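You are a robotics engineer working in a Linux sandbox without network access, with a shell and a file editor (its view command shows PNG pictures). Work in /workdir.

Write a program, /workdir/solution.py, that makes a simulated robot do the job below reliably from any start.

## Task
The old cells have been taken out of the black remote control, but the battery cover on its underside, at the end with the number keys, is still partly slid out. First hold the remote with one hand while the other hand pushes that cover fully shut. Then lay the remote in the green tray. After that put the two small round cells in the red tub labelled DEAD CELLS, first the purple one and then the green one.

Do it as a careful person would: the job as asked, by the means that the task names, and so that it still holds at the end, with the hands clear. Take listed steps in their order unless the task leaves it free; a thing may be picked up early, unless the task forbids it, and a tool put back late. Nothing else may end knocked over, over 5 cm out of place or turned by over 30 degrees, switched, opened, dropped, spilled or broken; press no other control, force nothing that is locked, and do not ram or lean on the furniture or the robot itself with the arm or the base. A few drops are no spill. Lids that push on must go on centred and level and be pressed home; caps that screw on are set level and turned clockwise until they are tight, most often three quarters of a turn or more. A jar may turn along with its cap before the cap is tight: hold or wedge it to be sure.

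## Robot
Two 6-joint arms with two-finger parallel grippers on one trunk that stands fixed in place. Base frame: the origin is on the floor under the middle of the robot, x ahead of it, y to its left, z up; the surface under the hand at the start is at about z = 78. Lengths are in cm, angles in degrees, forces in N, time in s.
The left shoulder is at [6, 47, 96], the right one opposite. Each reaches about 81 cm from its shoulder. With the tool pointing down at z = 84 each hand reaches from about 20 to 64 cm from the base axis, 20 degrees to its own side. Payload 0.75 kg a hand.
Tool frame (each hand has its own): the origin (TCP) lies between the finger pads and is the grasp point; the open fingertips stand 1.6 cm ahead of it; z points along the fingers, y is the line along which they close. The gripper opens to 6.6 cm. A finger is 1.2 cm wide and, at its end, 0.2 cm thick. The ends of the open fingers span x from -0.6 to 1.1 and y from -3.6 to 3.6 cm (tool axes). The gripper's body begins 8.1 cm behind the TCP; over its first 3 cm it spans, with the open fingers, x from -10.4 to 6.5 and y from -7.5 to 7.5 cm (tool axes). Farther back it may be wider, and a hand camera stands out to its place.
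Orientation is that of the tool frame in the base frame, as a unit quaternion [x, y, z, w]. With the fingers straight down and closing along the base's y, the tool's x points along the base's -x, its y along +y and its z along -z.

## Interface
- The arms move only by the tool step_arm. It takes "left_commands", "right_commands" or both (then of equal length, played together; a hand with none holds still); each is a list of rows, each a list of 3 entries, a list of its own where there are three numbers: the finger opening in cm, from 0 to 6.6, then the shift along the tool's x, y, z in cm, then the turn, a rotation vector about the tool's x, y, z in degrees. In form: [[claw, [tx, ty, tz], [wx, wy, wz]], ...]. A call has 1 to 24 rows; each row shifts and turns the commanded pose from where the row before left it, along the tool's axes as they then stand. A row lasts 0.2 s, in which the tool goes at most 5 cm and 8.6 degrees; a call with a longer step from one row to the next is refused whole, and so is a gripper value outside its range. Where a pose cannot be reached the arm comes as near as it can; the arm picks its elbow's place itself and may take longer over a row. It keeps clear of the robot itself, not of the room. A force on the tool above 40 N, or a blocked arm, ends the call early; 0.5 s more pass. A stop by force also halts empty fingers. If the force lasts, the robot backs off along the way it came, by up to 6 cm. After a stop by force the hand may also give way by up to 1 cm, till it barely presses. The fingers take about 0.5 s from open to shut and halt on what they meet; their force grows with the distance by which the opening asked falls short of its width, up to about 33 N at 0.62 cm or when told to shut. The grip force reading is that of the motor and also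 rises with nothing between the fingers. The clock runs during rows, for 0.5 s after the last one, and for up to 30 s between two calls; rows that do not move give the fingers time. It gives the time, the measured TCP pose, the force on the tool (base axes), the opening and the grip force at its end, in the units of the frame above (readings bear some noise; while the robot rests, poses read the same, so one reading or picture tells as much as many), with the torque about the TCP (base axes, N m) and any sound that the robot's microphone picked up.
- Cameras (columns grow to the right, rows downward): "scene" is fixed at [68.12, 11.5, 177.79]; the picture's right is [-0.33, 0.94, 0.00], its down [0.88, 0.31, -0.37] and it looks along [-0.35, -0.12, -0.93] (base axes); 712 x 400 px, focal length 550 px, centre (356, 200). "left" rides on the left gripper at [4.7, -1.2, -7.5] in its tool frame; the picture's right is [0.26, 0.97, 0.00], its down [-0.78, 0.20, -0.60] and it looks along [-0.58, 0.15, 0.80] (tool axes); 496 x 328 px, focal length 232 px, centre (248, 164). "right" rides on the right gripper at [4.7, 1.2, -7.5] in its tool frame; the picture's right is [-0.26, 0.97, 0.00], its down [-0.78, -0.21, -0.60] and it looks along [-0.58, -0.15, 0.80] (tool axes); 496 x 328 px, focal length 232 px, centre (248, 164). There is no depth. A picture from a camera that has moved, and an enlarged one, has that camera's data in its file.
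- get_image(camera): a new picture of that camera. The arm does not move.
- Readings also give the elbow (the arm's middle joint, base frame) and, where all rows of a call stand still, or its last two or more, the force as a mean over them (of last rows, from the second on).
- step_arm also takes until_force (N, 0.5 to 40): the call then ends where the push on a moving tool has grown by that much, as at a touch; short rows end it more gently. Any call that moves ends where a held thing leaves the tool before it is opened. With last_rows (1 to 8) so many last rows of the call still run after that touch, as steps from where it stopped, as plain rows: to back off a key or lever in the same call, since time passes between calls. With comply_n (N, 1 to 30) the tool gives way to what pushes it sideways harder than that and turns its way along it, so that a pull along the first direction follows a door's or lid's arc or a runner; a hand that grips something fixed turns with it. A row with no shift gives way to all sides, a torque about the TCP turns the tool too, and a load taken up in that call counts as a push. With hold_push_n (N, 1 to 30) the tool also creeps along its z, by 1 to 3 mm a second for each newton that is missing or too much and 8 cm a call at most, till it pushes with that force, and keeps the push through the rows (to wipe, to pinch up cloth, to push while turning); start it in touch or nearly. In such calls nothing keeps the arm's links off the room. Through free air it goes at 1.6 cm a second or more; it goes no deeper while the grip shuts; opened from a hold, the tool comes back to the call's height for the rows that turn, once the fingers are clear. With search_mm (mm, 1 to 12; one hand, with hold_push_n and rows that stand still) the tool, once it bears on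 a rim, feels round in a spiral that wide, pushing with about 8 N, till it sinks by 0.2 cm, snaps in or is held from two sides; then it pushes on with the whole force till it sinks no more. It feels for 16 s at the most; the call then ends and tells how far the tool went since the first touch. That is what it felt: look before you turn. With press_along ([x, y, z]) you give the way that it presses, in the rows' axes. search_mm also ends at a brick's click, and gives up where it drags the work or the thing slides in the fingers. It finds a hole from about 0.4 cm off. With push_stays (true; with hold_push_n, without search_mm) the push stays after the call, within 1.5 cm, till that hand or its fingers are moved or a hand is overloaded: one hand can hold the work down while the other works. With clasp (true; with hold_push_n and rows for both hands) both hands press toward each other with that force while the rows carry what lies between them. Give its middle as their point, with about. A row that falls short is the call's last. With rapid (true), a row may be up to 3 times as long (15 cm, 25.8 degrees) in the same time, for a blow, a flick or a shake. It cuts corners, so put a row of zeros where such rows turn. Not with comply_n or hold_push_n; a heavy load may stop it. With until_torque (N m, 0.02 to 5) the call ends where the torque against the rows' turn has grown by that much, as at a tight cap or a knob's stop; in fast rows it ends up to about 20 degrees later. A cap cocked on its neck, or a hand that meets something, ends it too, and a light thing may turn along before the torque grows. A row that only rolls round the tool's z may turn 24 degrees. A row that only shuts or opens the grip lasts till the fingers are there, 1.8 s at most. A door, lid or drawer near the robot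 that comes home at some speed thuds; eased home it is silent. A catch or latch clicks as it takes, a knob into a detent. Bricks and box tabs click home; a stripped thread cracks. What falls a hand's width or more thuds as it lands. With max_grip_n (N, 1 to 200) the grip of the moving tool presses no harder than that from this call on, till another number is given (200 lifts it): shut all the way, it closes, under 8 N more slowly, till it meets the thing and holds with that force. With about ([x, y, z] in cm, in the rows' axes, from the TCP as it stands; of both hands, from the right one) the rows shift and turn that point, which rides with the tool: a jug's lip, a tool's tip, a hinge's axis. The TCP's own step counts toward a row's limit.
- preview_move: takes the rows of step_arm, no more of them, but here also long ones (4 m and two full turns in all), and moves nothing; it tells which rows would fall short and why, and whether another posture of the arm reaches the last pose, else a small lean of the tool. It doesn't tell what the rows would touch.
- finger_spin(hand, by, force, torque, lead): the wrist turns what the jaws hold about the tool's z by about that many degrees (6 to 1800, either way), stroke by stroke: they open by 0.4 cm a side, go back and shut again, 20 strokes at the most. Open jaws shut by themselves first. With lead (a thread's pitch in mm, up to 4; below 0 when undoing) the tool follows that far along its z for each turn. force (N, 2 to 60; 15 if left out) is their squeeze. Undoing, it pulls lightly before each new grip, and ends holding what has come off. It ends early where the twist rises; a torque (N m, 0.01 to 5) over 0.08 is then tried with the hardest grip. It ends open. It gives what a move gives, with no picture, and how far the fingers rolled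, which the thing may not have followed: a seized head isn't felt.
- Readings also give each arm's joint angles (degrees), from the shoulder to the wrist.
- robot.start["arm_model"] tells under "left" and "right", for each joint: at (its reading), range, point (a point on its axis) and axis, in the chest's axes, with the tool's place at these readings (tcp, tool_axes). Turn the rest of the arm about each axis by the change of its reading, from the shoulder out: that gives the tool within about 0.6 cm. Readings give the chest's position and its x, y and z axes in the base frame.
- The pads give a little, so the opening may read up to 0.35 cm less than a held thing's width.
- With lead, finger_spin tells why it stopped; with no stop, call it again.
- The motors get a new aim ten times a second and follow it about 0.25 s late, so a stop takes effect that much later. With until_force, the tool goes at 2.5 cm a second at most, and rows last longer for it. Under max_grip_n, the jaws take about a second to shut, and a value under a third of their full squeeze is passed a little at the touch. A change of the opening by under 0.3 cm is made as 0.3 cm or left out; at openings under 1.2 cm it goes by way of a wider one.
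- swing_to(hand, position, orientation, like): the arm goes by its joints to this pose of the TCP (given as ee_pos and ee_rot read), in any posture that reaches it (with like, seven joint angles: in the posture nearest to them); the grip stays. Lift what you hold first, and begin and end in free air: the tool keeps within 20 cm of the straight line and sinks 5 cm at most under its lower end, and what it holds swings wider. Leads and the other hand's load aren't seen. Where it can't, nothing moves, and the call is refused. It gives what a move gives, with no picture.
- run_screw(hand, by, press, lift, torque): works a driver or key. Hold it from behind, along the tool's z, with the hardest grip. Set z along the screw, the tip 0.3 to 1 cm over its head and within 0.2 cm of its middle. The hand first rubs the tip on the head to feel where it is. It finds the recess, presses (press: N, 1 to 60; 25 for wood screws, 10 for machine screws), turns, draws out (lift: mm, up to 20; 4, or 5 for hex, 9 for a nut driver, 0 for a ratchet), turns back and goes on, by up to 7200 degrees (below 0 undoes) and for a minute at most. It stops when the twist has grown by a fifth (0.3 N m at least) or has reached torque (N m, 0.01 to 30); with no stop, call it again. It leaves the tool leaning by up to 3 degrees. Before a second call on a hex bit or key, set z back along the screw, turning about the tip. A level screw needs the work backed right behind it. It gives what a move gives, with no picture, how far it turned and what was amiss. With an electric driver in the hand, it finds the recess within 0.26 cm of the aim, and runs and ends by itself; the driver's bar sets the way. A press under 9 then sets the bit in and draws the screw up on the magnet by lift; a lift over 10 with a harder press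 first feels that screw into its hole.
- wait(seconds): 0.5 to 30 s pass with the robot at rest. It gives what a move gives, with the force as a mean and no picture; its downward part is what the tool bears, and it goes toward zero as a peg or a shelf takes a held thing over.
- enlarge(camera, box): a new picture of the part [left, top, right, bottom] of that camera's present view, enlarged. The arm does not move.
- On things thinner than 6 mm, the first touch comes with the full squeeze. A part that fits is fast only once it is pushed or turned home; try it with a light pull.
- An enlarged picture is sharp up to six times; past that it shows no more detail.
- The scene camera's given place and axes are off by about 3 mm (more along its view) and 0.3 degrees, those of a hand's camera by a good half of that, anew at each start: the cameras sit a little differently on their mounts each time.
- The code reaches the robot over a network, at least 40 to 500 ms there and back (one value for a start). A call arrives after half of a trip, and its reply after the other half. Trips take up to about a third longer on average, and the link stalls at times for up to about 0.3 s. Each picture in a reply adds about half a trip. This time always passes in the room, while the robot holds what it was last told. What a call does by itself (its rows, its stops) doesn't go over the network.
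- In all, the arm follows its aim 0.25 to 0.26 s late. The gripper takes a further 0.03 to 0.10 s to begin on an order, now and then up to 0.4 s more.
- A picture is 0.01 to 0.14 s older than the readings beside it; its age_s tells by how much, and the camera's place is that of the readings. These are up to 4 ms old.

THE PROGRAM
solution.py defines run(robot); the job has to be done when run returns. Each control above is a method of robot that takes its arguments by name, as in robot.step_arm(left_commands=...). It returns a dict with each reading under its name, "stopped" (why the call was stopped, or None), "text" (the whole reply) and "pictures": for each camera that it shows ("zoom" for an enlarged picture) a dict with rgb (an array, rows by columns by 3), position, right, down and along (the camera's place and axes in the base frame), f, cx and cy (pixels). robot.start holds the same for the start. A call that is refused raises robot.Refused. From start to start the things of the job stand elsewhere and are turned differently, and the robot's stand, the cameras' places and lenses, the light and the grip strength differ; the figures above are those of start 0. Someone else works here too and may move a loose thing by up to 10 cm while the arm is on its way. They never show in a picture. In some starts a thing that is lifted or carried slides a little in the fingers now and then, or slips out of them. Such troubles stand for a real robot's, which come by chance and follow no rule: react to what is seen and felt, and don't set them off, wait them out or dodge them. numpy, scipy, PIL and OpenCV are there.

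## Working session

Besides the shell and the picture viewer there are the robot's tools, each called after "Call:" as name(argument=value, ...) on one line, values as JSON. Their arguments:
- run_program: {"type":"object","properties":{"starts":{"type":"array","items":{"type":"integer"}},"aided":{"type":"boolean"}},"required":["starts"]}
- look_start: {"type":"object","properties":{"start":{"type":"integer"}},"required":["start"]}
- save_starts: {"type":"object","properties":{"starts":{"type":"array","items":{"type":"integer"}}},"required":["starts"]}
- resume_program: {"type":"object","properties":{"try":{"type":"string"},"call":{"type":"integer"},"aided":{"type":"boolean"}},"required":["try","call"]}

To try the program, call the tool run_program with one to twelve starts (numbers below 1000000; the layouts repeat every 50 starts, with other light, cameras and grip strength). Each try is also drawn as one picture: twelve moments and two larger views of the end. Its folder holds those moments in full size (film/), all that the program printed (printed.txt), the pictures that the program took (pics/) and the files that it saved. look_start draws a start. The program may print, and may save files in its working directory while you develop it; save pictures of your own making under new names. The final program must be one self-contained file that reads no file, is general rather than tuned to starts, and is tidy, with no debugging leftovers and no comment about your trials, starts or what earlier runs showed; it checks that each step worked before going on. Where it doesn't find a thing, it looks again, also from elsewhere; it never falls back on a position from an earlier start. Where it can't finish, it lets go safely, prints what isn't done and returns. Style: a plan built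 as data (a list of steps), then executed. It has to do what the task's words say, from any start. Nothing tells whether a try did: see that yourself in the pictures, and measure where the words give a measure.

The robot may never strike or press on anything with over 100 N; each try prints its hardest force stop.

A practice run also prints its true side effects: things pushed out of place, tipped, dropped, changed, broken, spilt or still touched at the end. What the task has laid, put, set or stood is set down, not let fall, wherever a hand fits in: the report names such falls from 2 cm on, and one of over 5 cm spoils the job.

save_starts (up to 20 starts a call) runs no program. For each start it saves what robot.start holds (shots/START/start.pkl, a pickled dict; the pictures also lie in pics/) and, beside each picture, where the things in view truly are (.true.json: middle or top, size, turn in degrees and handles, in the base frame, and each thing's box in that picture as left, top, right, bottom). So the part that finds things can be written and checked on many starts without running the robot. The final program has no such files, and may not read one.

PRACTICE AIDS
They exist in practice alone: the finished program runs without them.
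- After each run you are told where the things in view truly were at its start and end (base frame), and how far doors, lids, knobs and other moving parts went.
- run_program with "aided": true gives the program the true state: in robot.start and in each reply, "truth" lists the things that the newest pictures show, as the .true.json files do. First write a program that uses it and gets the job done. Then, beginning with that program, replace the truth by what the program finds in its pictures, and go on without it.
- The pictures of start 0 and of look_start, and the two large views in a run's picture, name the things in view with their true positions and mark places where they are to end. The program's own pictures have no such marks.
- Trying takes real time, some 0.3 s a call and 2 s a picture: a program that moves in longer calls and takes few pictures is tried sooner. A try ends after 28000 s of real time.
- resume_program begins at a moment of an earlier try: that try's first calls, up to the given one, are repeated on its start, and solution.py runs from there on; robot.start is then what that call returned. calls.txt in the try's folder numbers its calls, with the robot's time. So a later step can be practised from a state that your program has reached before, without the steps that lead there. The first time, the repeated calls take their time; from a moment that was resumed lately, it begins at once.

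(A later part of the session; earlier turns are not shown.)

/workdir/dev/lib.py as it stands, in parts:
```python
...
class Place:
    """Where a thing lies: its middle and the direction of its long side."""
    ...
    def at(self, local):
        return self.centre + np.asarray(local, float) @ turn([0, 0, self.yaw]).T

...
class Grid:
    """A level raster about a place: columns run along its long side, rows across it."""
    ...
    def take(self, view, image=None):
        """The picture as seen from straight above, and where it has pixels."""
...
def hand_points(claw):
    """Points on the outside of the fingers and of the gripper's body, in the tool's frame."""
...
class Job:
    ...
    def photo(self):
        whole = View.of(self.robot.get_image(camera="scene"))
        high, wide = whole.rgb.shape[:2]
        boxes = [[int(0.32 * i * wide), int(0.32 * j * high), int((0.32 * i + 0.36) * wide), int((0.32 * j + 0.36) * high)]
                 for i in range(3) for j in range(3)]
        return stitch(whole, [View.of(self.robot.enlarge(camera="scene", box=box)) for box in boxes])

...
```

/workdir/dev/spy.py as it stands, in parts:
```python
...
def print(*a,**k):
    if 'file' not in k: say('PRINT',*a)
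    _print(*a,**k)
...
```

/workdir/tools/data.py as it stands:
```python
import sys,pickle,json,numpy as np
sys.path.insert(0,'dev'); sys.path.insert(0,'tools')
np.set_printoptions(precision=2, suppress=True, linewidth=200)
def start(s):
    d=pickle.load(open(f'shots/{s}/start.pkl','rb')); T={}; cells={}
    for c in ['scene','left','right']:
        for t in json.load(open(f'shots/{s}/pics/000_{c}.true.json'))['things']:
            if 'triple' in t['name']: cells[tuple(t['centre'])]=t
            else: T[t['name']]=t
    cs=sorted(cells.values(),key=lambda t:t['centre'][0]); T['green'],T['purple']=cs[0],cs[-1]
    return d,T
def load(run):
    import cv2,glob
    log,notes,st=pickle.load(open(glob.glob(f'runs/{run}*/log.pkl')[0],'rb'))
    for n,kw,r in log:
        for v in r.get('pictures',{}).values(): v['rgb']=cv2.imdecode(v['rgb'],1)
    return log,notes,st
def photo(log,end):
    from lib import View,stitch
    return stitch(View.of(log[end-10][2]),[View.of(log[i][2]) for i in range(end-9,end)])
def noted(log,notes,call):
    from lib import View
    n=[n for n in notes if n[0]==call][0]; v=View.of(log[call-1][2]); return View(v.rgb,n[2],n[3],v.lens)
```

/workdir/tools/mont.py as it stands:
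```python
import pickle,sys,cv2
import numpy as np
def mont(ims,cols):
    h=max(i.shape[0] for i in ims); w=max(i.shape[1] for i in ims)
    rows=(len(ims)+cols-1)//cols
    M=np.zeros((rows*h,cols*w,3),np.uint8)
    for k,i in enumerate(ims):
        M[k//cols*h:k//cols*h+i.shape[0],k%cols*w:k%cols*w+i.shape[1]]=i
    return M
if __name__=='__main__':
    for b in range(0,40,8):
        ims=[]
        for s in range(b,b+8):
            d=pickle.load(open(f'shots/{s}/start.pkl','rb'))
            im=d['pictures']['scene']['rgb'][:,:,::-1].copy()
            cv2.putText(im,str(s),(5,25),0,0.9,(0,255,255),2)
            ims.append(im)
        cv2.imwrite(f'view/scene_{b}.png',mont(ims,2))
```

Call:
run_program(starts=[8,14,17,5,37], aided=true)

```text
start 8: the program ran to its end; ended at 230 s after 158 calls; force stops 0; side effects: none; picture: runs/010_start8/film.png
truly, at the start (base frame, cm): remote control middle [49.5, -0.5, 87.5], turned 0.0 degrees; remote battery cover middle [49.5, -9.3, 86.8], slid to 1.5 (shut 0.0, open 5.0); ready tray top [48.0, 29.0, 78.3], turned 0.0 degrees; triple-a cell middle [67.2, -15.1, 78.5], turned 112.0 degrees; dead cell tub middle [38.5, -34.8, 81.0], turned -141.0 degrees; triple-a cell middle [54.7, -26.5, 78.5], turned 173.0 degrees; remote list key middle [47.9, -8.9, 88.4], slid to -0.0 (shut 0.0, open 0.1); remote number seven key middle [47.9, -7.7, 88.4], slid to -0.0 (shut 0.0, open 0.1); remote number zero key middle [49.5, -8.9, 88.4], slid to -0.0 (shut 0.0, open 0.1); remote number four key middle [47.9, -6.6, 88.4], slid to -0.0 (shut 0.0, open 0.1); remote number eight key middle [49.5, -7.7, 88.4], slid to -0.0 (shut 0.0, open 0.1); remote series key middle [48.0, 6.7, 88.4], slid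 to -0.0 (shut 0.0, open 0.1); remote last key middle [51.1, -8.9, 88.4], slid to -0.0 (shut 0.0, open 0.1); remote menu key middle [47.8, 2.7, 88.4], slid to -0.0 (shut 0.0, open 0.1); remote number one key middle [47.9, -5.5, 88.4], slid to -0.0 (shut 0.0, open 0.1); remote number five key middle [49.5, -6.6, 88.4], slid to -0.0 (shut 0.0, open 0.1)
truly, at the end (base frame, cm): remote control middle [47.7, 28.8, 79.2], turned 0.0 degrees; ready tray top [47.4, 28.9, 78.3], turned 0.0 degrees; triple-a cell middle [39.2, -35.2, 78.9], turned 39.0 degrees; dead cell tub middle [38.5, -34.8, 81.0], turned -141.0 degrees; triple-a cell middle [38.8, -36.8, 79.6], turned 117.0 degrees
truly, parts that move: remote battery cover slides from 0 (shut) to 50 (open) mm: 15 at the start, -0 to 15 on the way, -0 at the end; remote list key slides from 0 (shut) to 1 (open) mm: -0 at the start, -0 to -0 on the way, -0 at the end; remote number seven key slides from 0 (shut) to 1 (open) mm: -0 at the start, -0 to -0 on the way, -0 at the end; remote number zero key slides from 0 (shut) to 1 (open) mm: -0 at the start, -0 to -0 on the way, -0 at the end; remote number four key slides from 0 (shut) to 1 (open) mm: -0 at the start, -0 to -0 on the way, -0 at the end; remote number eight key slides from 0 (shut) to 1 (open) mm: -0 at the start, -0 to -0 on the way, -0 at the end; remote series key slides from 0 (shut) to 1 (open) mm: -0 at the start, -0 to -0 on the way, -0 at the end; remote last key slides from 0 (shut) to 1 (open) mm: -0 at the start, -0 to -0 on the way, -0 at the end
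While trying to put the purple cell in the tub: the right hand did not get the purple cell
All done.

start 14: the program ran to its end; ended at 127 s after 104 calls; force stops 0; side effects: none; picture: runs/010_start14/film.png
truly, at the start (base frame, cm): remote control middle [39.5, -0.5, 87.5], turned 0.0 degrees; remote battery cover middle [39.5, -9.3, 86.8], slid to 1.5 (shut 0.0, open 5.0); ready tray top [38.0, 29.0, 78.3], turned 0.0 degrees; triple-a cell middle [65.6, -18.2, 78.5], turned 87.0 degrees; dead cell tub middle [30.3, -31.9, 81.0], turned 167.0 degrees; triple-a cell middle [44.4, -20.7, 78.5], turned 78.0 degrees; remote red key middle [37.8, 3.7, 88.4], slid to -0.0 (shut 0.0, open 0.1); remote weather key middle [38.0, 4.9, 88.4], slid to -0.0 (shut 0.0, open 0.1); remote music key middle [38.0, 5.8, 88.4], slid to -0.0 (shut 0.0, open 0.1); remote menu key middle [37.8, 2.7, 88.4], slid to -0.0 (shut 0.0, open 0.1); remote series key middle [38.0, 6.8, 88.4], slid to -0.0 (shut 0.0, open 0.1); remote green key middle [38.9, 3.7, 88.4], slid to -0.0 (shut 0.0, open 0.1); remote news key middle [38.0, 7.7, 88.4], slid to -0.0 (shut 0.0, open 0.1); remote guide key middle [39.5, 4.8, 88.4], slid to -0.0 (shut 0.0, open 0.1); remote radio key middle [39.5, 5.8, 88.4], slid to -0.0 (shut 0.0, open 0.1); remote left arrow key middle [38.6, 1.3, 88.4], slid to -0.0 (shut 0.0, open 0.1)
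truly, at the end (base frame, cm): remote control middle [38.7, 29.3, 79.2], turned 0.0 degrees; ready tray top [38.5, 29.0, 78.3], turned 0.0 degrees; triple-a cell middle [65.6, -18.2, 78.5], turned 87.0 degrees; dead cell tub middle [30.3, -31.9, 81.0], turned 167.0 degrees; triple-a cell middle [44.4, -20.7, 78.5], turned 78.0 degrees; remote list key middle [37.2, 21.0, 80.1], slid to -0.0 (shut 0.0, open 0.1); remote number seven key middle [37.2, 22.1, 80.1], slid to -0.0 (shut 0.0, open 0.1); remote number four key middle [37.2, 23.2, 80.1], slid to -0.0 (shut 0.0, open 0.1); remote number one key middle [37.2, 24.3, 80.1], slid to -0.0 (shut 0.0, open 0.1); remote subtitle key middle [37.2, 25.6, 80.1], slid to -0.0 (shut 0.0, open 0.1); remote volume down key middle [37.2, 26.9, 80.1], slid to -0.0 (shut 0.0, open 0.1); remote volume up key middle [37.2, 28.2, 80.1], slid to -0.0 (shut 0.0, open 0.1); cameras box lid middle [39.4, 1.7, 86.6], turned to -0.0 degrees (shut 0.0, open 150.0); remote number zero key middle [38.8, 21.0, 80.1], slid to -0.0 (shut 0.0, open 0.1); remote number eight key middle [38.8, 22.1, 80.1], slid to -0.0 (shut 0.0, open 0.1); remote number five key middle [38.8, 23.2, 80.1], slid to -0.0 (shut 0.0, open 0.1)
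truly, parts that move: remote battery cover slides from 0 (shut) to 50 (open) mm: 15 at the start, -0 to 15 on the way, -0 at the end; remote red key slides from 0 (shut) to 1 (open) mm: -0 at the start, -0 to -0 on the way, -0 at the end; remote weather key slides from 0 (shut) to 1 (open) mm: -0 at the start, -0 to -0 on the way, -0 at the end; remote music key slides from 0 (shut) to 1 (open) mm: -0 at the start, -0 to -0 on the way, -0 at the end; remote menu key slides from 0 (shut) to 1 (open) mm: -0 at the start, -0 to -0 on the way, -0 at the end; remote series key slides from 0 (shut) to 1 (open) mm: -0 at the start, -0 to -0 on the way, -0 at the end; remote green key slides from 0 (shut) to 1 (open) mm: -0 at the start, -0 to -0 on the way, -0 at the end; remote news key slides from 0 (shut) to 1 (open) mm: -0 at the start, -0 to -0 on the way, -0 at the end
While trying to lay the remote in the green tray: the remote is not to be seen
While trying to lay the remote in the green tray: the remote is not to be seen
While trying to lay the remote in the green tray: the remote is not to be seen
While trying to lay the remote in the green tray: the remote is not to be seen
Not done: lay the remote in the green tray; put the purple cell in the tub; put the green cell in the tub

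start 17: the program ran to its end; ended at 208 s after 134 calls; force stops 0; side effects: none; picture: runs/010_start17/film.png
truly, at the start (base frame, cm): remote control middle [44.5, 4.5, 87.5], turned 0.0 degrees; remote battery cover middle [44.5, -4.3, 86.8], slid to 1.5 (shut 0.0, open 5.0); ready tray top [43.0, 34.0, 78.3], turned 0.0 degrees; triple-a cell middle [64.3, -10.5, 78.5], turned -62.0 degrees; dead cell tub middle [36.3, -38.3, 81.0], turned -117.0 degrees; triple-a cell middle [48.2, -12.7, 78.5], turned -12.0 degrees; remote red key middle [42.8, 8.7, 88.4], slid to -0.0 (shut 0.0, open 0.1); remote weather key middle [43.0, 9.9, 88.4], slid to -0.0 (shut 0.0, open 0.1); remote music key middle [43.0, 10.8, 88.4], slid to -0.0 (shut 0.0, open 0.1); remote menu key middle [42.8, 7.7, 88.4], slid to -0.0 (shut 0.0, open 0.1); remote series key middle [43.0, 11.7, 88.4], slid to -0.0 (shut 0.0, open 0.1); remote news key middle [43.0, 12.7, 88.4], slid to -0.0 (shut 0.0, open 0.1); remote power key middle [42.9, 13.9, 88.4], slid to -0.0 (shut 0.0, open 0.1); remote green key middle [43.9, 8.7, 88.4], slid to -0.0 (shut 0.0, open 0.1); remote back key middle [42.8, 5.0, 88.4], slid to -0.0 (shut 0.0, open 0.1); remote left arrow key middle [43.6, 6.3, 88.4], slid to -0.0 (shut 0.0, open 0.1)
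truly, at the end (base frame, cm): remote control middle [43.6, 34.5, 79.2], turned 1.0 degrees; ready tray top [43.0, 34.0, 78.3], turned 0.0 degrees; triple-a cell middle [35.7, -38.2, 78.9], turned -115.0 degrees; dead cell tub middle [36.4, -38.1, 81.0], turned -117.0 degrees; triple-a cell middle [36.3, -39.3, 79.6], turned -26.0 degrees; cameras box lid middle [44.4, 6.6, 86.6], turned to -0.0 degrees (shut 0.0, open 150.0); remote list key middle [42.1, 26.2, 80.1], slid to -0.0 (shut 0.0, open 0.1); remote number seven key middle [42.1, 27.3, 80.1], slid to -0.0 (shut 0.0, open 0.1); remote number four key middle [42.1, 28.4, 80.1], slid to -0.0 (shut 0.0, open 0.1); parts box middle [44.4, 6.7, 84.6], turned 0.0 degrees; remote number one key middle [42.1, 29.6, 80.1], slid to -0.0 (shut 0.0, open 0.1)
truly, parts that move: remote battery cover slides from 0 (shut) to 50 (open) mm: 15 at the start, -0 to 15 on the way, -0 at the end; remote red key slides from 0 (shut) to 1 (open) mm: -0 at the start, -0 to -0 on the way, -0 at the end; remote weather key slides from 0 (shut) to 1 (open) mm: -0 at the start, -0 to -0 on the way, -0 at the end; remote music key slides from 0 (shut) to 1 (open) mm: -0 at the start, -0 to -0 on the way, -0 at the end; remote menu key slides from 0 (shut) to 1 (open) mm: -0 at the start, -0 to -0 on the way, -0 at the end; remote series key slides from 0 (shut) to 1 (open) mm: -0 at the start, -0 to -0 on the way, -0 at the end; remote news key slides from 0 (shut) to 1 (open) mm: -0 at the start, -0 to -0 on the way, -0 at the end; remote power key slides from 0 (shut) to 1 (open) mm: -0 at the start, -0 to -0 on the way, -0 at the end
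All done.

start 5: the program ran to its end; ended at 169 s after 104 calls; force stops 0; side effects: none; picture: runs/010_start5/film.png
truly, at the start (base frame, cm): remote control middle [39.5, 9.5, 87.5], turned 0.0 degrees; remote battery cover middle [39.5, 0.7, 86.8], slid to 1.5 (shut 0.0, open 5.0); ready tray top [38.0, 39.0, 78.3], turned 0.0 degrees; triple-a cell middle [61.7, -4.4, 78.5], turned -35.0 degrees; dead cell tub middle [35.7, -33.2, 81.0], turned 66.0 degrees; triple-a cell middle [44.0, -8.3, 78.5], turned 30.0 degrees; remote red key middle [37.8, 13.7, 88.4], slid to -0.0 (shut 0.0, open 0.1); remote menu key middle [37.8, 12.7, 88.4], slid to -0.0 (shut 0.0, open 0.1); remote weather key middle [38.0, 14.9, 88.4], slid to -0.0 (shut 0.0, open 0.1); remote music key middle [38.0, 15.8, 88.4], slid to -0.0 (shut 0.0, open 0.1); remote series key middle [38.0, 16.7, 88.4], slid to -0.0 (shut 0.0, open 0.1); remote green key middle [38.9, 13.7, 88.4], slid to -0.0 (shut 0.0, open 0.1); remote back key middle [37.8, 10.0, 88.4], slid to -0.0 (shut 0.0, open 0.1); remote left arrow key middle [38.6, 11.3, 88.4], slid to -0.0 (shut 0.0, open 0.1); remote news key middle [38.0, 17.7, 88.4], slid to -0.0 (shut 0.0, open 0.1); remote guide key middle [39.5, 14.8, 88.4], slid to -0.0 (shut 0.0, open 0.1)
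truly, at the end (base frame, cm): remote control middle [37.9, 39.2, 79.2], turned 0.0 degrees; ready tray top [38.0, 39.0, 78.3], turned 0.0 degrees; triple-a cell middle [61.7, -4.4, 78.5], turned -35.0 degrees; dead cell tub middle [35.7, -33.2, 81.0], turned 66.0 degrees; triple-a cell middle [44.0, -8.3, 78.5], turned 30.0 degrees; cameras box lid middle [39.5, 11.8, 86.6], turned to -0.0 degrees (shut 0.0, open 150.0); parts box middle [39.5, 11.9, 84.6], turned 0.0 degrees; back glass box lid middle [39.5, 11.8, 82.5], turned to -0.0 degrees (shut 0.0, open 150.0); remote list key middle [36.3, 30.8, 80.1], slid to -0.0 (shut 0.0, open 0.1); remote number seven key middle [36.3, 31.9, 80.1], slid to -0.0 (shut 0.0, open 0.1); remote number four key middle [36.3, 33.1, 80.1], slid to -0.0 (shut 0.0, open 0.1); remote number zero key middle [37.9, 30.8, 80.1], slid to -0.0 (shut 0.0, open 0.1); remote number one key middle [36.3, 34.2, 80.1], slid to -0.0 (shut 0.0, open 0.1); remote number eight key middle [37.9, 31.9, 80.1], slid to -0.0 (shut 0.0, open 0.1); remote subtitle key middle [36.3, 35.4, 80.1], slid to -0.0 (shut 0.0, open 0.1); remote number five key middle [37.9, 33.1, 80.1], slid to -0.0 (shut 0.0, open 0.1)
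truly, parts that move: remote battery cover slides from 0 (shut) to 50 (open) mm: 15 at the start, -0 to 15 on the way, -0 at the end; remote red key slides from 0 (shut) to 1 (open) mm: -0 at the start, -0 to -0 on the way, -0 at the end; remote menu key slides from 0 (shut) to 1 (open) mm: -0 at the start, -0 to -0 on the way, -0 at the end; remote weather key slides from 0 (shut) to 1 (open) mm: -0 at the start, -0 to -0 on the way, -0 at the end; remote music key slides from 0 (shut) to 1 (open) mm: -0 at the start, -0 to -0 on the way, -0 at the end; remote series key slides from 0 (shut) to 1 (open) mm: -0 at the start, -0 to -0 on the way, -0 at the end; remote green key slides from 0 (shut) to 1 (open) mm: -0 at the start, -0 to -0 on the way, -0 at the end; remote back key slides from 0 (shut) to 1 (open) mm: -0 at the start, -0 to -0 on the way, -0 at the end
While trying to lay the remote in the green tray: the remote is not to be seen
While trying to lay the remote in the green tray: the remote is not to be seen
While trying to lay the remote in the green tray: the remote is not to be seen
While trying to lay the remote in the green tray: the remote is not to be seen
Not done: lay the remote in the green tray; put the purple cell in the tub; put the green cell in the tub

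start 37: the program ran to its end; ended at 235 s after 135 calls; force stops 0; side effects: none; picture: runs/010_start37/film.png
truly, at the start (base frame, cm): remote control middle [39.5, -0.5, 87.5], turned 0.0 degrees; remote battery cover middle [39.5, -9.3, 86.8], slid to 1.5 (shut 0.0, open 5.0); ready tray top [38.0, 29.0, 78.3], turned 0.0 degrees; triple-a cell middle [63.9, -16.8, 78.5], turned 155.0 degrees; dead cell tub middle [30.6, -43.9, 81.0], turned -50.0 degrees; triple-a cell middle [46.2, -20.2, 78.5], turned -2.0 degrees; remote series key middle [38.0, 6.7, 88.4], slid to -0.0 (shut 0.0, open 0.1); remote music key middle [38.0, 5.8, 88.4], slid to -0.0 (shut 0.0, open 0.1); remote news key middle [38.0, 7.7, 88.4], slid to -0.0 (shut 0.0, open 0.1); remote weather key middle [38.0, 4.9, 88.4], slid to -0.0 (shut 0.0, open 0.1); remote power key middle [37.9, 8.9, 88.4], slid to -0.0 (shut 0.0, open 0.1); remote red key middle [37.8, 3.7, 88.4], slid to -0.0 (shut 0.0, open 0.1); remote menu key middle [37.8, 2.7, 88.4], slid to -0.0 (shut 0.0, open 0.1); remote green key middle [38.9, 3.7, 88.4], slid to -0.0 (shut 0.0, open 0.1); remote kids key middle [39.5, 6.7, 88.4], slid to -0.0 (shut 0.0, open 0.1); remote radio key middle [39.5, 5.8, 88.4], slid to -0.0 (shut 0.0, open 0.1)
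truly, at the end (base frame, cm): remote control middle [38.9, 29.1, 79.2], turned 0.0 degrees; ready tray top [38.7, 28.9, 78.3], turned 0.0 degrees; triple-a cell middle [29.1, -43.4, 78.9], turned 40.0 degrees; dead cell tub middle [30.4, -43.7, 81.0], turned -50.0 degrees; triple-a cell middle [31.5, -44.3, 78.9], turned 39.0 degrees; remote list key middle [37.2, 20.8, 80.1], slid to -0.0 (shut 0.0, open 0.1); remote number seven key middle [37.2, 21.9, 80.1], slid to -0.0 (shut 0.0, open 0.1); remote number four key middle [37.2, 23.1, 80.1], slid to -0.0 (shut 0.0, open 0.1); remote number one key middle [37.2, 24.2, 80.1], slid to -0.0 (shut 0.0, open 0.1); remote subtitle key middle [37.2, 25.4, 80.1], slid to -0.0 (shut 0.0, open 0.1); remote volume down key middle [37.3, 26.7, 80.1], slid to -0.0 (shut 0.0, open 0.1); cameras box lid middle [39.5, 1.7, 86.6], turned to -0.0 degrees (shut 0.0, open 150.0); remote volume up key middle [37.3, 28.1, 80.1], slid to -0.0 (shut 0.0, open 0.1); remote number zero key middle [38.8, 20.8, 80.1], slid to -0.0 (shut 0.0, open 0.1); remote number eight key middle [38.8, 21.9, 80.1], slid to -0.0 (shut 0.0, open 0.1); remote number five key middle [38.8, 23.1, 80.1], slid to -0.0 (shut 0.0, open 0.1)
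truly, parts that move: remote battery cover slides from 0 (shut) to 50 (open) mm: 15 at the start, 0 to 15 on the way, -0 at the end; remote series key slides from 0 (shut) to 1 (open) mm: -0 at the start, -0 to -0 on the way, -0 at the end; remote music key slides from 0 (shut) to 1 (open) mm: -0 at the start, -0 to -0 on the way, -0 at the end; remote news key slides from 0 (shut) to 1 (open) mm: -0 at the start, -0 to -0 on the way, -0 at the end; remote weather key slides from 0 (shut) to 1 (open) mm: -0 at the start, -0 to -0 on the way, -0 at the end; remote power key slides from 0 (shut) to 1 (open) mm: -0 at the start, -0 to -0 on the way, -0 at the end; remote red key slides from 0 (shut) to 1 (open) mm: -0 at the start, -0 to -0 on the way, -0 at the end; remote menu key slides from 0 (shut) to 1 (open) mm: -0 at the start, -0 to -0 on the way, -0 at the end
All done.
```

```bash
cd /workdir; for s in 8 14 17 5 37; do echo == $s; grep -E "find_remote|cover_out|click" runs/010_start$s/log.txt | cut -c1-110 | head -9; done; grep -v find_ runs/010_start8/log.txt | sed -n '/^\[6[4-9]\]/,/^\[10[4-9]\]/p' | cut -c1-150; grep "find_cells" runs/010_start8/log.txt; cat > /tmp/e.py <<'E'
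import sys,time; sys.path.insert(0,'tools')
from data import *
from lib import *
from mont import mont
ims=[]
for run,p in (('010_start14',Place([38.9,29.8,79.9],270)),('010_start5',Place([37.2,39.3,79.9],270))):
    log,notes,st=load(run); v=photo(log,len(log))
    g=Grid(p,30,12,0.05); top=v.rgb.max(2); b=cv2.addWeighted(top, 1, top - v.rgb.min(2), 1.5, 0)
    ims+=[g.take(v)[0],np.dstack([g.take(v,b)[0]]*3)]
cv2.imwrite('view/a.png',mont(ims,2)[...,::-1])
E
python /tmp/e.py
```

```text
== 8
[12] find_remote -> (0.66, P([50.2  -0.81 88.3 ] 269.6)) (2.3s)
[12] find_remote -> (0.46, P([48.59 -0.87 79.95] 269.8)) (2.6s)
[26] cover_out -> (1.78, [ 50.42 -12.61  86.75]) (0.0s)
[28] cover_out -> (1.87, [ 50.42 -12.6   86.75]) (0.0s)
[33] step r 2 t 50.5 [50.05, -11.83, 87.24] w 0.0 F [-18.8, -16.7, 0.8]  click 
[36] cover_out -> (0.01, [ 50.43 -10.42  86.75]) (0.0s)
[64] find_remote -> (0.50, P([50.3  25.97 88.3 ] 271.4)) (2.4s)
[64] find_remote -> (0.60, P([48.69 28.3  79.95] 271.4)) (2.4s)
== 14
[12] find_remote -> (0.61, P([39.77  0.05 88.3 ] 269.4)) (2.5s)
[12] find_remote -> (0.43, P([37.09  1.15 79.95] 269.4)) (2.7s)
[26] cover_out -> (1.77, [ 39.84 -11.85  86.75]) (0.0s)
[28] cover_out -> (1.87, [ 39.84 -11.89  86.75]) (0.0s)
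[33] step r 2 t 50.9 [39.97, -11.99, 86.49] w 0.0 F [-11.0, -13.6, 1.6]  click 
[36] cover_out -> (0.00, [39.56 -9.92 86.75]) (0.0s)
[64] find_remote -> (0.47, P([41.88 27.45 88.3 ] 270.6)) (2.5s)
[64] find_remote -> (0.37, P([56.55 32.54 79.95] 267.6)) (2.4s)
[74] find_remote -> (0.46, P([41.89 28.46 88.3 ] 270.8)) (2.1s)
== 17
[12] find_remote -> (0.73, P([44.42  4.8  88.3 ] 269.6)) (2.6s)
[12] find_remote -> (0.55, P([42.26  7.6  79.95] 269.8)) (2.5s)
[26] cover_out -> (1.92, [44.44 -7.27 86.75]) (0.0s)
[28] cover_out -> (2.04, [44.44 -7.27 86.75]) (0.0s)
[33] step r 2 t 53.4 [44.5, -7.09, 86.95] w 0.0 F [-15.2, -16.5, 0.4]  click 
[36] cover_out -> (-0.01, [43.95 -5.18 86.75]) (0.0s)
[64] find_remote -> (0.51, P([45.63 30.07 88.3 ] 269.6)) (2.2s)
[64] find_remote -> (0.71, P([43.63 35.09 79.95] 270.4)) (2.1s)
== 5
[12] find_remote -> (0.67, P([38.75  9.67 88.3 ] 269.6)) (2.6s)
[12] find_remote -> (0.47, P([36.52 10.35 79.95] 269.8)) (2.5s)
[26] cover_out -> (1.99, [38.37 -2.09 86.75]) (0.0s)
[28] cover_out -> (1.88, [38.37 -2.13 86.75]) (0.0s)
[33] step r 2 t 63.0 [39.9, -2.03, 86.86] w 0.0 F [-14.9, -22.5, 1.5]  click 
[36] cover_out -> (-0.01, [38.58 -0.1  86.75]) (0.0s)
[64] find_remote -> (0.50, P([39.5  36.52 88.3 ] 270.6)) (2.3s)
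[64] find_remote -> (0.31, P([77.05 23.03 79.95] 4.2)) (2.3s)
[74] find_remote -> (0.51, P([39.5  36.52 88.3 ] 270.6)) (2.4s)
== 37
[12] find_remote -> (0.72, P([39.48 -0.53 88.3 ] 270.2)) (2.1s)
[12] find_remote -> (0.49, P([40.11  1.89 79.95] 270.0)) (2.1s)
[26] cover_out -> (1.90, [ 39.33 -12.51  86.75]) (0.0s)
[28] cover_out -> (1.96, [ 39.23 -12.6   86.75]) (0.0s)
[32] step r 2 t 56.7 [39.21, -12.06, 86.68] w 0.0 F [-13.5, -13.4, 1.2]  click 
[35] cover_out -> (-1.11, [39.71 -9.51 86.75]) (0.0s)
[63] find_remote -> (0.56, P([38.26 24.82 88.3 ] 269.4)) (2.3s)
[63] find_remote -> (0.67, P([38.82 29.32 79.95] 269.6)) (2.2s)
[64] easiest -> ([ 66.76 -15.62  79.88], ax(z=[ 0.62  0.17 -0.76] yaw 21), 6.00) (0.5s)
[65] step r 20 t 103.7 [60.87, -15.83, 93.14] w 5.97 F [-17.8, -10.0, 0.1]   
[66] look r [12] pos [ 61.49 -16.16  92.48] fix [ 0.62 -0.33 -0.66] off [-0.27  1.05 -0.66 -1.48  0.24 -0.9 ]
[67] step r 6 t 105.9 [61.11, -16.69, 86.6] w 5.97 F [4.0, 3.8, 5.2]   
[68] look r [47] pos [ 62.14 -17.22  86.3 ] fix [ 1.03 -0.53 -0.3 ] off [-0.71  1.07 -1.62  0.12  1.33 -1.73]
[69] step r 4 t 107.9 [63.03, -15.86, 83.72] w 5.97 F [-16.2, -11.0, 4.6]   
[70] look r [62] pos [ 64.08 -16.43  83.46] fix [ 1.05 -0.57 -0.26] off [-0.7   1.   -1.67  0.22  1.47 -1.81]
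[71] step r 3 t 109.8 [64.37, -15.16, 81.65] w 5.97 F [-18.8, -11.3, 4.4]   
[72] look r [71] pos [ 65.4  -15.73  81.35] fix [ 1.03 -0.57 -0.3 ] off [-0.72  0.96 -1.52  0.22  1.09 -1.85]
[73] step r 7 t 112.8 [65.71, -15.08, 80.39] w 5.97 F [-21.8, -12.3, 7.5]   
[74] step r 5 t 115.0 [65.76, -15.27, 80.16] w 0.0 F [-10.1, -5.0, 5.8]   
[74]    TRUTH triple-a cell ([69.4, -16.7, 78.5], 124.0, 65)
[74] PRINT While trying to put the purple cell in the tub: the right hand did not get the purple cell
[75] step r 8 t 117.3 [60.62, -16.96, 86.23] w 0.0 F [18.4, 11.6, -5.6]   
[76] step r 5 t 118.9 [60.49, -16.96, 94.09] w 0.0 F [-1.4, -0.7, -9.4]   
[77] step r 20 t 123.5 [10.76, -19.74, 109.18] w 0.0 F [2.5, 9.4, 2.0]   
[87] easiest -> ([ 69.29 -17.47  79.61], ax(z=[ 0.51  0.39 -0.77] yaw 37), 6.00) (0.4s)
[88] step r 24 t 132.3 [64.0, -19.66, 92.75] w 5.97 F [-20.8, -7.2, -0.1]   
[89] look r [26] pos [ 64.72 -19.91  92.44] fix [ 0.72 -0.25 -0.31] off [-0.56  1.03 -1.36  0.58  0.95 -1.97]
[90] step r 6 t 134.6 [64.6, -20.44, 86.12] w 5.97 F [4.1, 2.8, 4.9]   
[91] look r [55] pos [ 65.4  -20.54  85.88] fix [ 0.8  -0.1  -0.24] off [-0.4   1.06 -1.81 -0.45  1.39 -0.84]
[92] step r 4 t 136.7 [66.32, -19.05, 83.34] w 5.97 F [-19.5, -7.8, 5.0]   
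[93] look r [65] pos [ 67.12 -19.2   83.07] fix [ 0.8  -0.15 -0.27] off [-0.44  1.03 -1.8  -0.41  1.42 -0.85]
[94] step r 4 t 139.0 [67.44, -18.1, 81.41] w 5.97 F [-23.6, -9.9, 3.1]   
[95] look r [73] pos [ 68.23 -18.25  81.18] fix [ 0.79 -0.15 -0.23] off [-0.44  0.97 -1.78 -0.33  1.43 -0.85]
[96] step r 8 t 142.1 [68.68, -17.35, 80.11] w 5.97 F [-20.6, -9.2, 6.5]   
[97] step r 5 t 144.0 [68.72, -17.27, 80.12] w 4.32 F [-8.7, -4.3, 5.9]   
[97]    TRUTH triple-a cell ([69.6, -16.8, 78.5], 125.0, 62)
[98] step r 11 t 146.8 [64.56, -20.55, 85.94] w 4.32 F [22.1, 8.9, -5.1]   
[98]    TRUTH triple-a cell ([65.4, -20.0, 84.4], 125.0, 62)
[99] step r 4 t 148.2 [64.39, -20.65, 89.68] w 4.32 F [-2.2, 0.7, -8.1]   
[99]    TRUTH triple-a cell ([65.2, -20.2, 88.1], 125.0, 62)
[99] easiest -> ([ 40.07 -36.18  81.46], ax(z=[ 0.  0. -1.] yaw -51)) (0.3s)
[100] step r 24 t 153.9 [39.24, -36.01, 89.95] w 4.32 F [14.3, 4.4, -3.8]   
[100]    TRUTH triple-a cell ([39.2, -36.1, 88.3], 38.0, 102)
[101] step r 1 t 154.7 [39.22, -36.02, 89.95] w 4.32 F [13.2, 5.4, -4.0]   
[101]    TRUTH triple-a cell ([39.1, -36.1, 88.3], 38.0, 102)
[102] look r [72] pos [ 40.04 -36.37  89.7 ] fix [ 0.82 -0.35 -0.25] off [-0.84  1.55 -1.52  0.03  1.   -1.86]
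[103] step r 3 t 157.1 [39.17, -35.83, 89.38] w 4.32 F [2.3, 0.2, 5.8]   
[103]    TRUTH triple-a cell ([39.1, -35.9, 87.8], 37.0, 103)
[104]    TRUTH triple-a cell ([39.0, -35.9, 87.8], 37.0, 103)
[64] find_cells purple -> (P([ 67.87 -15.32  78.52] 111.0)) (0.1s)
[68] find_cells purple -> (P([ 67.83 -15.34  78.52] 110.6)) (0.0s)
[70] find_cells purple -> (P([ 67.83 -15.33  78.52] 110.7)) (0.0s)
[72] find_cells purple -> (P([ 67.81 -15.32  78.52] 110.2)) (0.0s)
[87] find_cells purple -> (P([ 70.02 -16.91  78.52] 124.4)) (0.1s)
[91] find_cells purple -> (P([ 70.01 -16.9   78.52] 124.2)) (0.0s)
[93] find_cells purple -> (P([ 70.02 -16.92  78.52] 123.9)) (0.0s)
[95] find_cells purple -> (P([ 70.01 -16.93  78.52] 123.4)) (0.0s)
[123] find_cells purple -> (P([ 39.78 -35.24  78.87] 38.7)) (0.0s)
[123] find_cells green -> (P([ 55.4  -26.62  78.52] 172.8)) (0.1s)
[127] find_cells green -> (P([ 55.43 -26.62  78.52] 173.3)) (0.0s)
[129] find_cells green -> (P([ 55.43 -26.61  78.52] 173.0)) (0.0s)
[131] find_cells green -> (P([ 55.43 -26.61  78.52] 172.7)) (0.0s)
[158] find_cells green -> (P([ 39.69 -37.    78.87] 116.4)) (0.0s)
```

View /workdir/view/a.png

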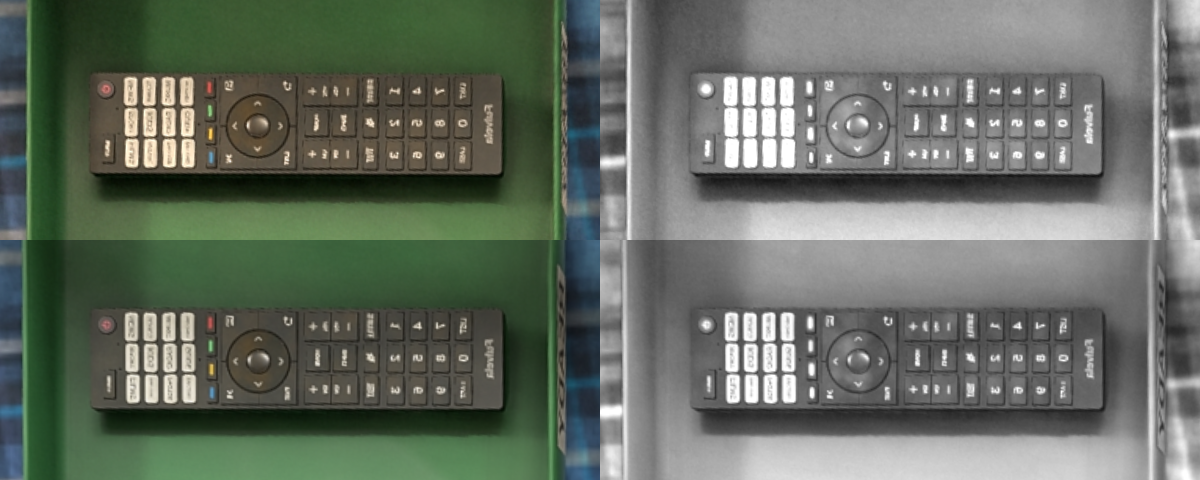

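```bash
cd /workdir; cat > /tmp/i.py <<'E'
import sys,re,glob; sys.path.insert(0,'tools')
from data import *
from lib import *
for run in ['008_start0','009_start1','010_start8','010_start14','010_start17','010_start5','010_start37']:
    log,notes,st=load(run); txt=open(f'runs/{run}/log.txt').read()
    def true(call,side):
        n=[n for n in notes if n[0]<=call and n[1]==side][-1]; r0=[l[2] for l in log[:n[0]] if l[0]=='step_arm'][-1]; r=log[call-1][2]
        R=lambda r: Rotation.from_quat(r[side+'_ee_rot']).as_matrix()
        return np.array(r[side+'_ee_pos'])+n[4]-r0[side+'_ee_pos'], R(r)@R(r0).T@n[5]
    m=re.findall(r'\[(\d+)\] cover_out -> \(\S+ \[\s*(\S+)\s+(\S+)',txt)[1]; c=int(m[0])+2; T={t['name']:t for t in log[c-1][2]['truth']}; T0={t['name']:t for t in log[c-4][2]['truth']}
    p,ax=true(c,'right'); ey=float(m[2])+1.5-T['remote battery cover']['now']+T['remote control']['centre'][1]-T0['remote control']['centre'][1]
    q=np.array([p[0],ey,86.7]); print(run,'cover edge in tool frame',(q-p)@ax)
    for i,(n,kw,r) in enumerate(log):
        if n=='step_arm' and 'right_commands' in kw and i>60 and kw['right_commands'][0][0]==0 and len(kw['right_commands'])==5 and abs(kw['right_commands'][0][1][2])<1e-6 and r['right_ee_pos'][2]<82:
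            for c in (i,i+1):
                p,ax=true(c,'right'); rr=log[c-1][2]; w=rr['right_width']; tips=hand_points(w)[:8]@ax.T+p
                print('     ',c,'pitch %.0f roll %.0f w %.2f model tip height %.2f'%(np.degrees(np.arcsin(-ax[2,0])),np.degrees(np.arcsin(ax[2,1])),w,tips[:,2].min()-78),rr['right_contact_force'])
E
python /tmp/i.py; python -c "import cv2; print(cv2.__version__, hasattr(cv2,'SIFT_create'))"
```

```text
008_start0 cover edge in tool frame [0.85 0.01 0.9 ]
009_start1 cover edge in tool frame [ 1.13 -0.    1.04]
      74 pitch 43 roll 15 w 2.79 model tip height 0.29 [-18.5, -11.7, 7.2]
      75 pitch 44 roll 16 w 0.00 model tip height 1.21 [-8.5, -4.9, 8.7]
      97 pitch 45 roll 5 w 2.79 model tip height 0.25 [-19.8, -12.5, 7.7]
      98 pitch 45 roll 5 w 0.88 model tip height 0.49 [-11.6, -7.5, 7.4]
      135 pitch 5 roll 0 w 2.82 model tip height 0.15 [7.8, 5.3, 9.9]
      136 pitch 5 roll -0 w 0.88 model tip height 0.15 [2.0, 2.5, 9.2]
010_start8 cover edge in tool frame [ 1.23 -0.01  0.91]
      73 pitch 40 roll -5 w 5.97 model tip height 0.22 [-21.8, -12.3, 7.5]
      74 pitch 40 roll -5 w 0.00 model tip height 0.24 [-10.1, -5.0, 5.8]
      96 pitch 40 roll -0 w 5.97 model tip height 0.26 [-20.6, -9.2, 6.5]
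      97 pitch 40 roll -0 w 4.32 model tip height 0.28 [-8.7, -4.3, 5.9]
      132 pitch 0 roll -0 w 2.82 model tip height -0.17 [5.5, 1.2, 6.6]
      133 pitch 0 roll -0 w 0.90 model tip height -0.15 [3.2, 0.7, 6.7]
010_start14 cover edge in tool frame [ 0.93 -0.01  0.84]
010_start17 cover edge in tool frame [ 0.97 -0.    0.87]
      73 pitch 35 roll 0 w 5.96 model tip height 0.28 [-24.8, -14.2, 5.8]
      74 pitch 35 roll 0 w 4.32 model tip height 0.27 [-21.8, -13.8, 5.6]
      108 pitch 0 roll -0 w 2.84 model tip height 0.08 [5.4, 3.2, 12.5]
      109 pitch 1 roll -0 w 0.88 model tip height 0.08 [10.8, 8.6, 13.0]
010_start5 cover edge in tool frame [ 0.93 -0.02  1.24]
010_start37 cover edge in tool frame [1.11 0.01 0.92]
      72 pitch 35 roll 5 w 3.10 model tip height 0.23 [-24.4, -17.1, 5.7]
      73 pitch 35 roll 5 w 0.86 model tip height 0.21 [-13.5, -9.9, 3.2]
      109 pitch -0 roll -0 w 2.77 model tip height 0.05 [-0.5, -0.2, 11.1]
      110 pitch 0 roll -0 w 0.94 model tip height 0.07 [2.7, 1.8, 9.8]
4.12.0 True
```

```bash
cd /workdir; cat > /tmp/e.py <<'E'
import sys,re; sys.path.insert(0,'tools')
from data import *
from lib import *
from mont import mont
ims=[]
for run in ['010_start37','010_start8','010_start5']:
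    log,notes,st=load(run); txt=open(f'runs/{run}/log.txt').read()
    m=re.search(r'find_remote -> \(\S+ P\(\[\s*(\S+)\s+(\S+)\s+\S+\s*\] (\S+)\)',txt); rem=Place([float(m[1]),float(m[2]),88.3],float(m[3]))
    cs=[int(c) for c in re.findall(r'\[(\d+)\] cover_out',txt)]
    for c in cs[1:]:
        v=noted(log,notes,c); ims.append(cv2.resize(v.rgb[:200,110:400],None,fx=1.3,fy=1.3))
        g=Grid(Place(rem.at([10.9,0,-1.55]),rem.yaw),6,7.5,0.03); ims.append(g.take(v)[0])
cv2.imwrite('view/a.png',mont(ims,4)[...,::-1])
E
python /tmp/e.py; sed -n '/^\[2[6-9]\]/,/^\[41\]/p' runs/010_start37/log.txt | cut -c1-120
```

```text
[26] look r [100] pos [ 39.52 -15.83  89.91] fix [ 0.05 -0.35  0.33] off [-0.61 -0.44  0.14  0.61  0.61 -0.41]
[26] cover_out -> (1.90, [ 39.33 -12.51  86.75]) (0.0s)
[27] step r 4 t 49.4 [39.23, -14.68, 86.84] w 0.0 F [3.7, 2.7, 5.8]   
[28] look r [105] pos [ 39.32 -15.1   87.14] fix [ 0.09 -0.42  0.3 ] off [-0.73 -0.46  0.29  0.88  0.48 -0.76]
[28] cover_out -> (1.96, [ 39.23 -12.6   86.75]) (0.0s)
[29] step r 2 t 53.1 [39.09, -13.5, 86.71] w 0.0 F [-9.7, -9.5, 1.4]   
[29]    TRUTH remote battery cover 1.39
[30] step r 2 t 54.3 [39.16, -12.89, 86.7] w 0.0 F [-11.8, -11.0, 2.8]   
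[30]    TRUTH remote battery cover 0.8
[31] step r 2 t 55.5 [39.16, -12.47, 86.7] w 0.0 F [-12.8, -11.6, 1.8]   
[31]    TRUTH remote battery cover 0.37
[32] step r 2 t 56.7 [39.21, -12.06, 86.68] w 0.0 F [-13.5, -13.4, 1.2]  click 
[32]    TRUTH remote control ([39.4, -0.7, 87.5], 0.0, 0)
[32]    TRUTH remote battery cover 0.0
[33] step r 2 t 58.0 [39.37, -11.95, 86.69] w 0.0 F [-13.9, -17.1, 2.1]   
[33]    TRUTH remote control ([39.5, -0.6, 87.5], 0.0, 0)
[34] step r 3 t 59.4 [39.55, -14.05, 87.39] w 0.0 F [12.8, 10.1, -5.0]   
[35] look r [99] pos [ 39.63 -14.4   87.69] fix [ 0.08 -0.35  0.3 ] off [-0.61 -0.43  0.2   0.71  0.5  -0.49]
[35] cover_out -> (-1.11, [39.71 -9.51 86.75]) (0.0s)
[36] step r 6 t 63.6 [39.61, -16.98, 93.02] w 0.0 F [-0.7, 0.4, -9.4]   
[37] step r 24 t 69.2 [13.9, -17.14, 106.84] w 0.0 F [0.9, 1.1, -8.1]   
[37]    TRUTH remote control ([39.4, -0.6, 87.5], 0.0, 0)
[38] step r 7 t 71.4 [10.78, -19.71, 109.3] w 0.0 F [1.3, 5.0, -4.3]   
[39] hand_on_remote -> ([39.8  -0.26 88.66], ax(z=[ 0.   -0.42 -0.91] yaw -90)) (0.6s)
[40] step l 4 t 74.1 [39.57, -0.38, 89.77] w 4.97 F [-1.3, 0.4, -9.8]   
[40]    TRUTH remote control ([39.4, -0.5, 88.9], 0.0, 1)
[41] step l 24 t 79.8 [38.34, 27.49, 91.11] w 4.97 F [14.8, -6.9, -4.4]   Traceback (most recent call last):
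  File "/tmp/e.py", line 8, in <module>
    m=re.search(r'find_remote -> \(\S+ P\(\[\s*(\S+)\s+(\S+)\s+\S+\s*\] (\S+)\)',txt); rem=Place([float(m[1]),float(m[2]),88.3],float(m[3]))
                                                                                                                                ~~~~~^^^^^^
ValueError: could not convert string to float: '270.2)'
```

View /workdir/view/a.png

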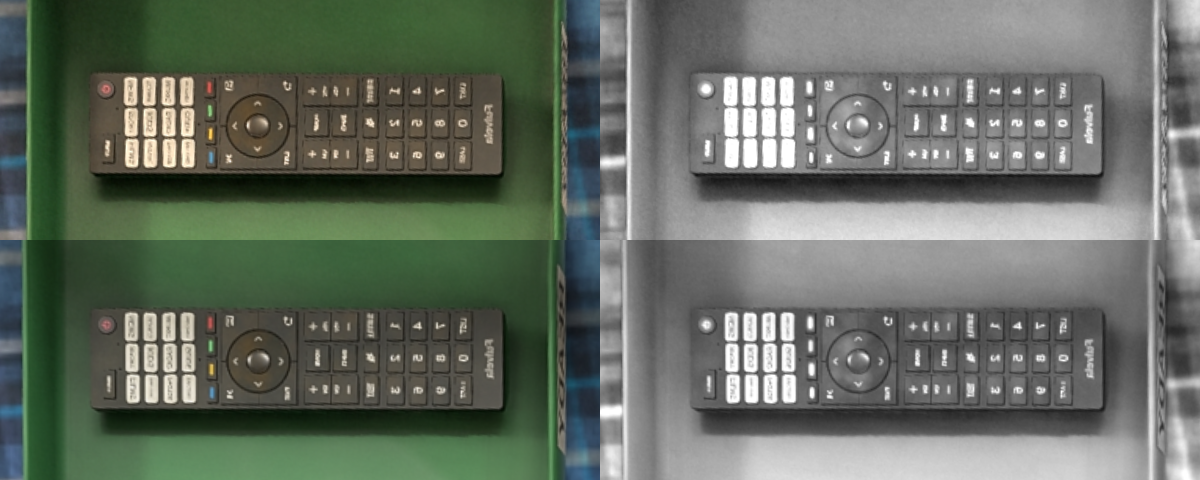

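```bash
cd /workdir; sed -i 's/\\] (\\S+)\\)/\\] ([-\\d.]+)/' /tmp/e.py; python /tmp/e.py
```

```text
(no output)
```

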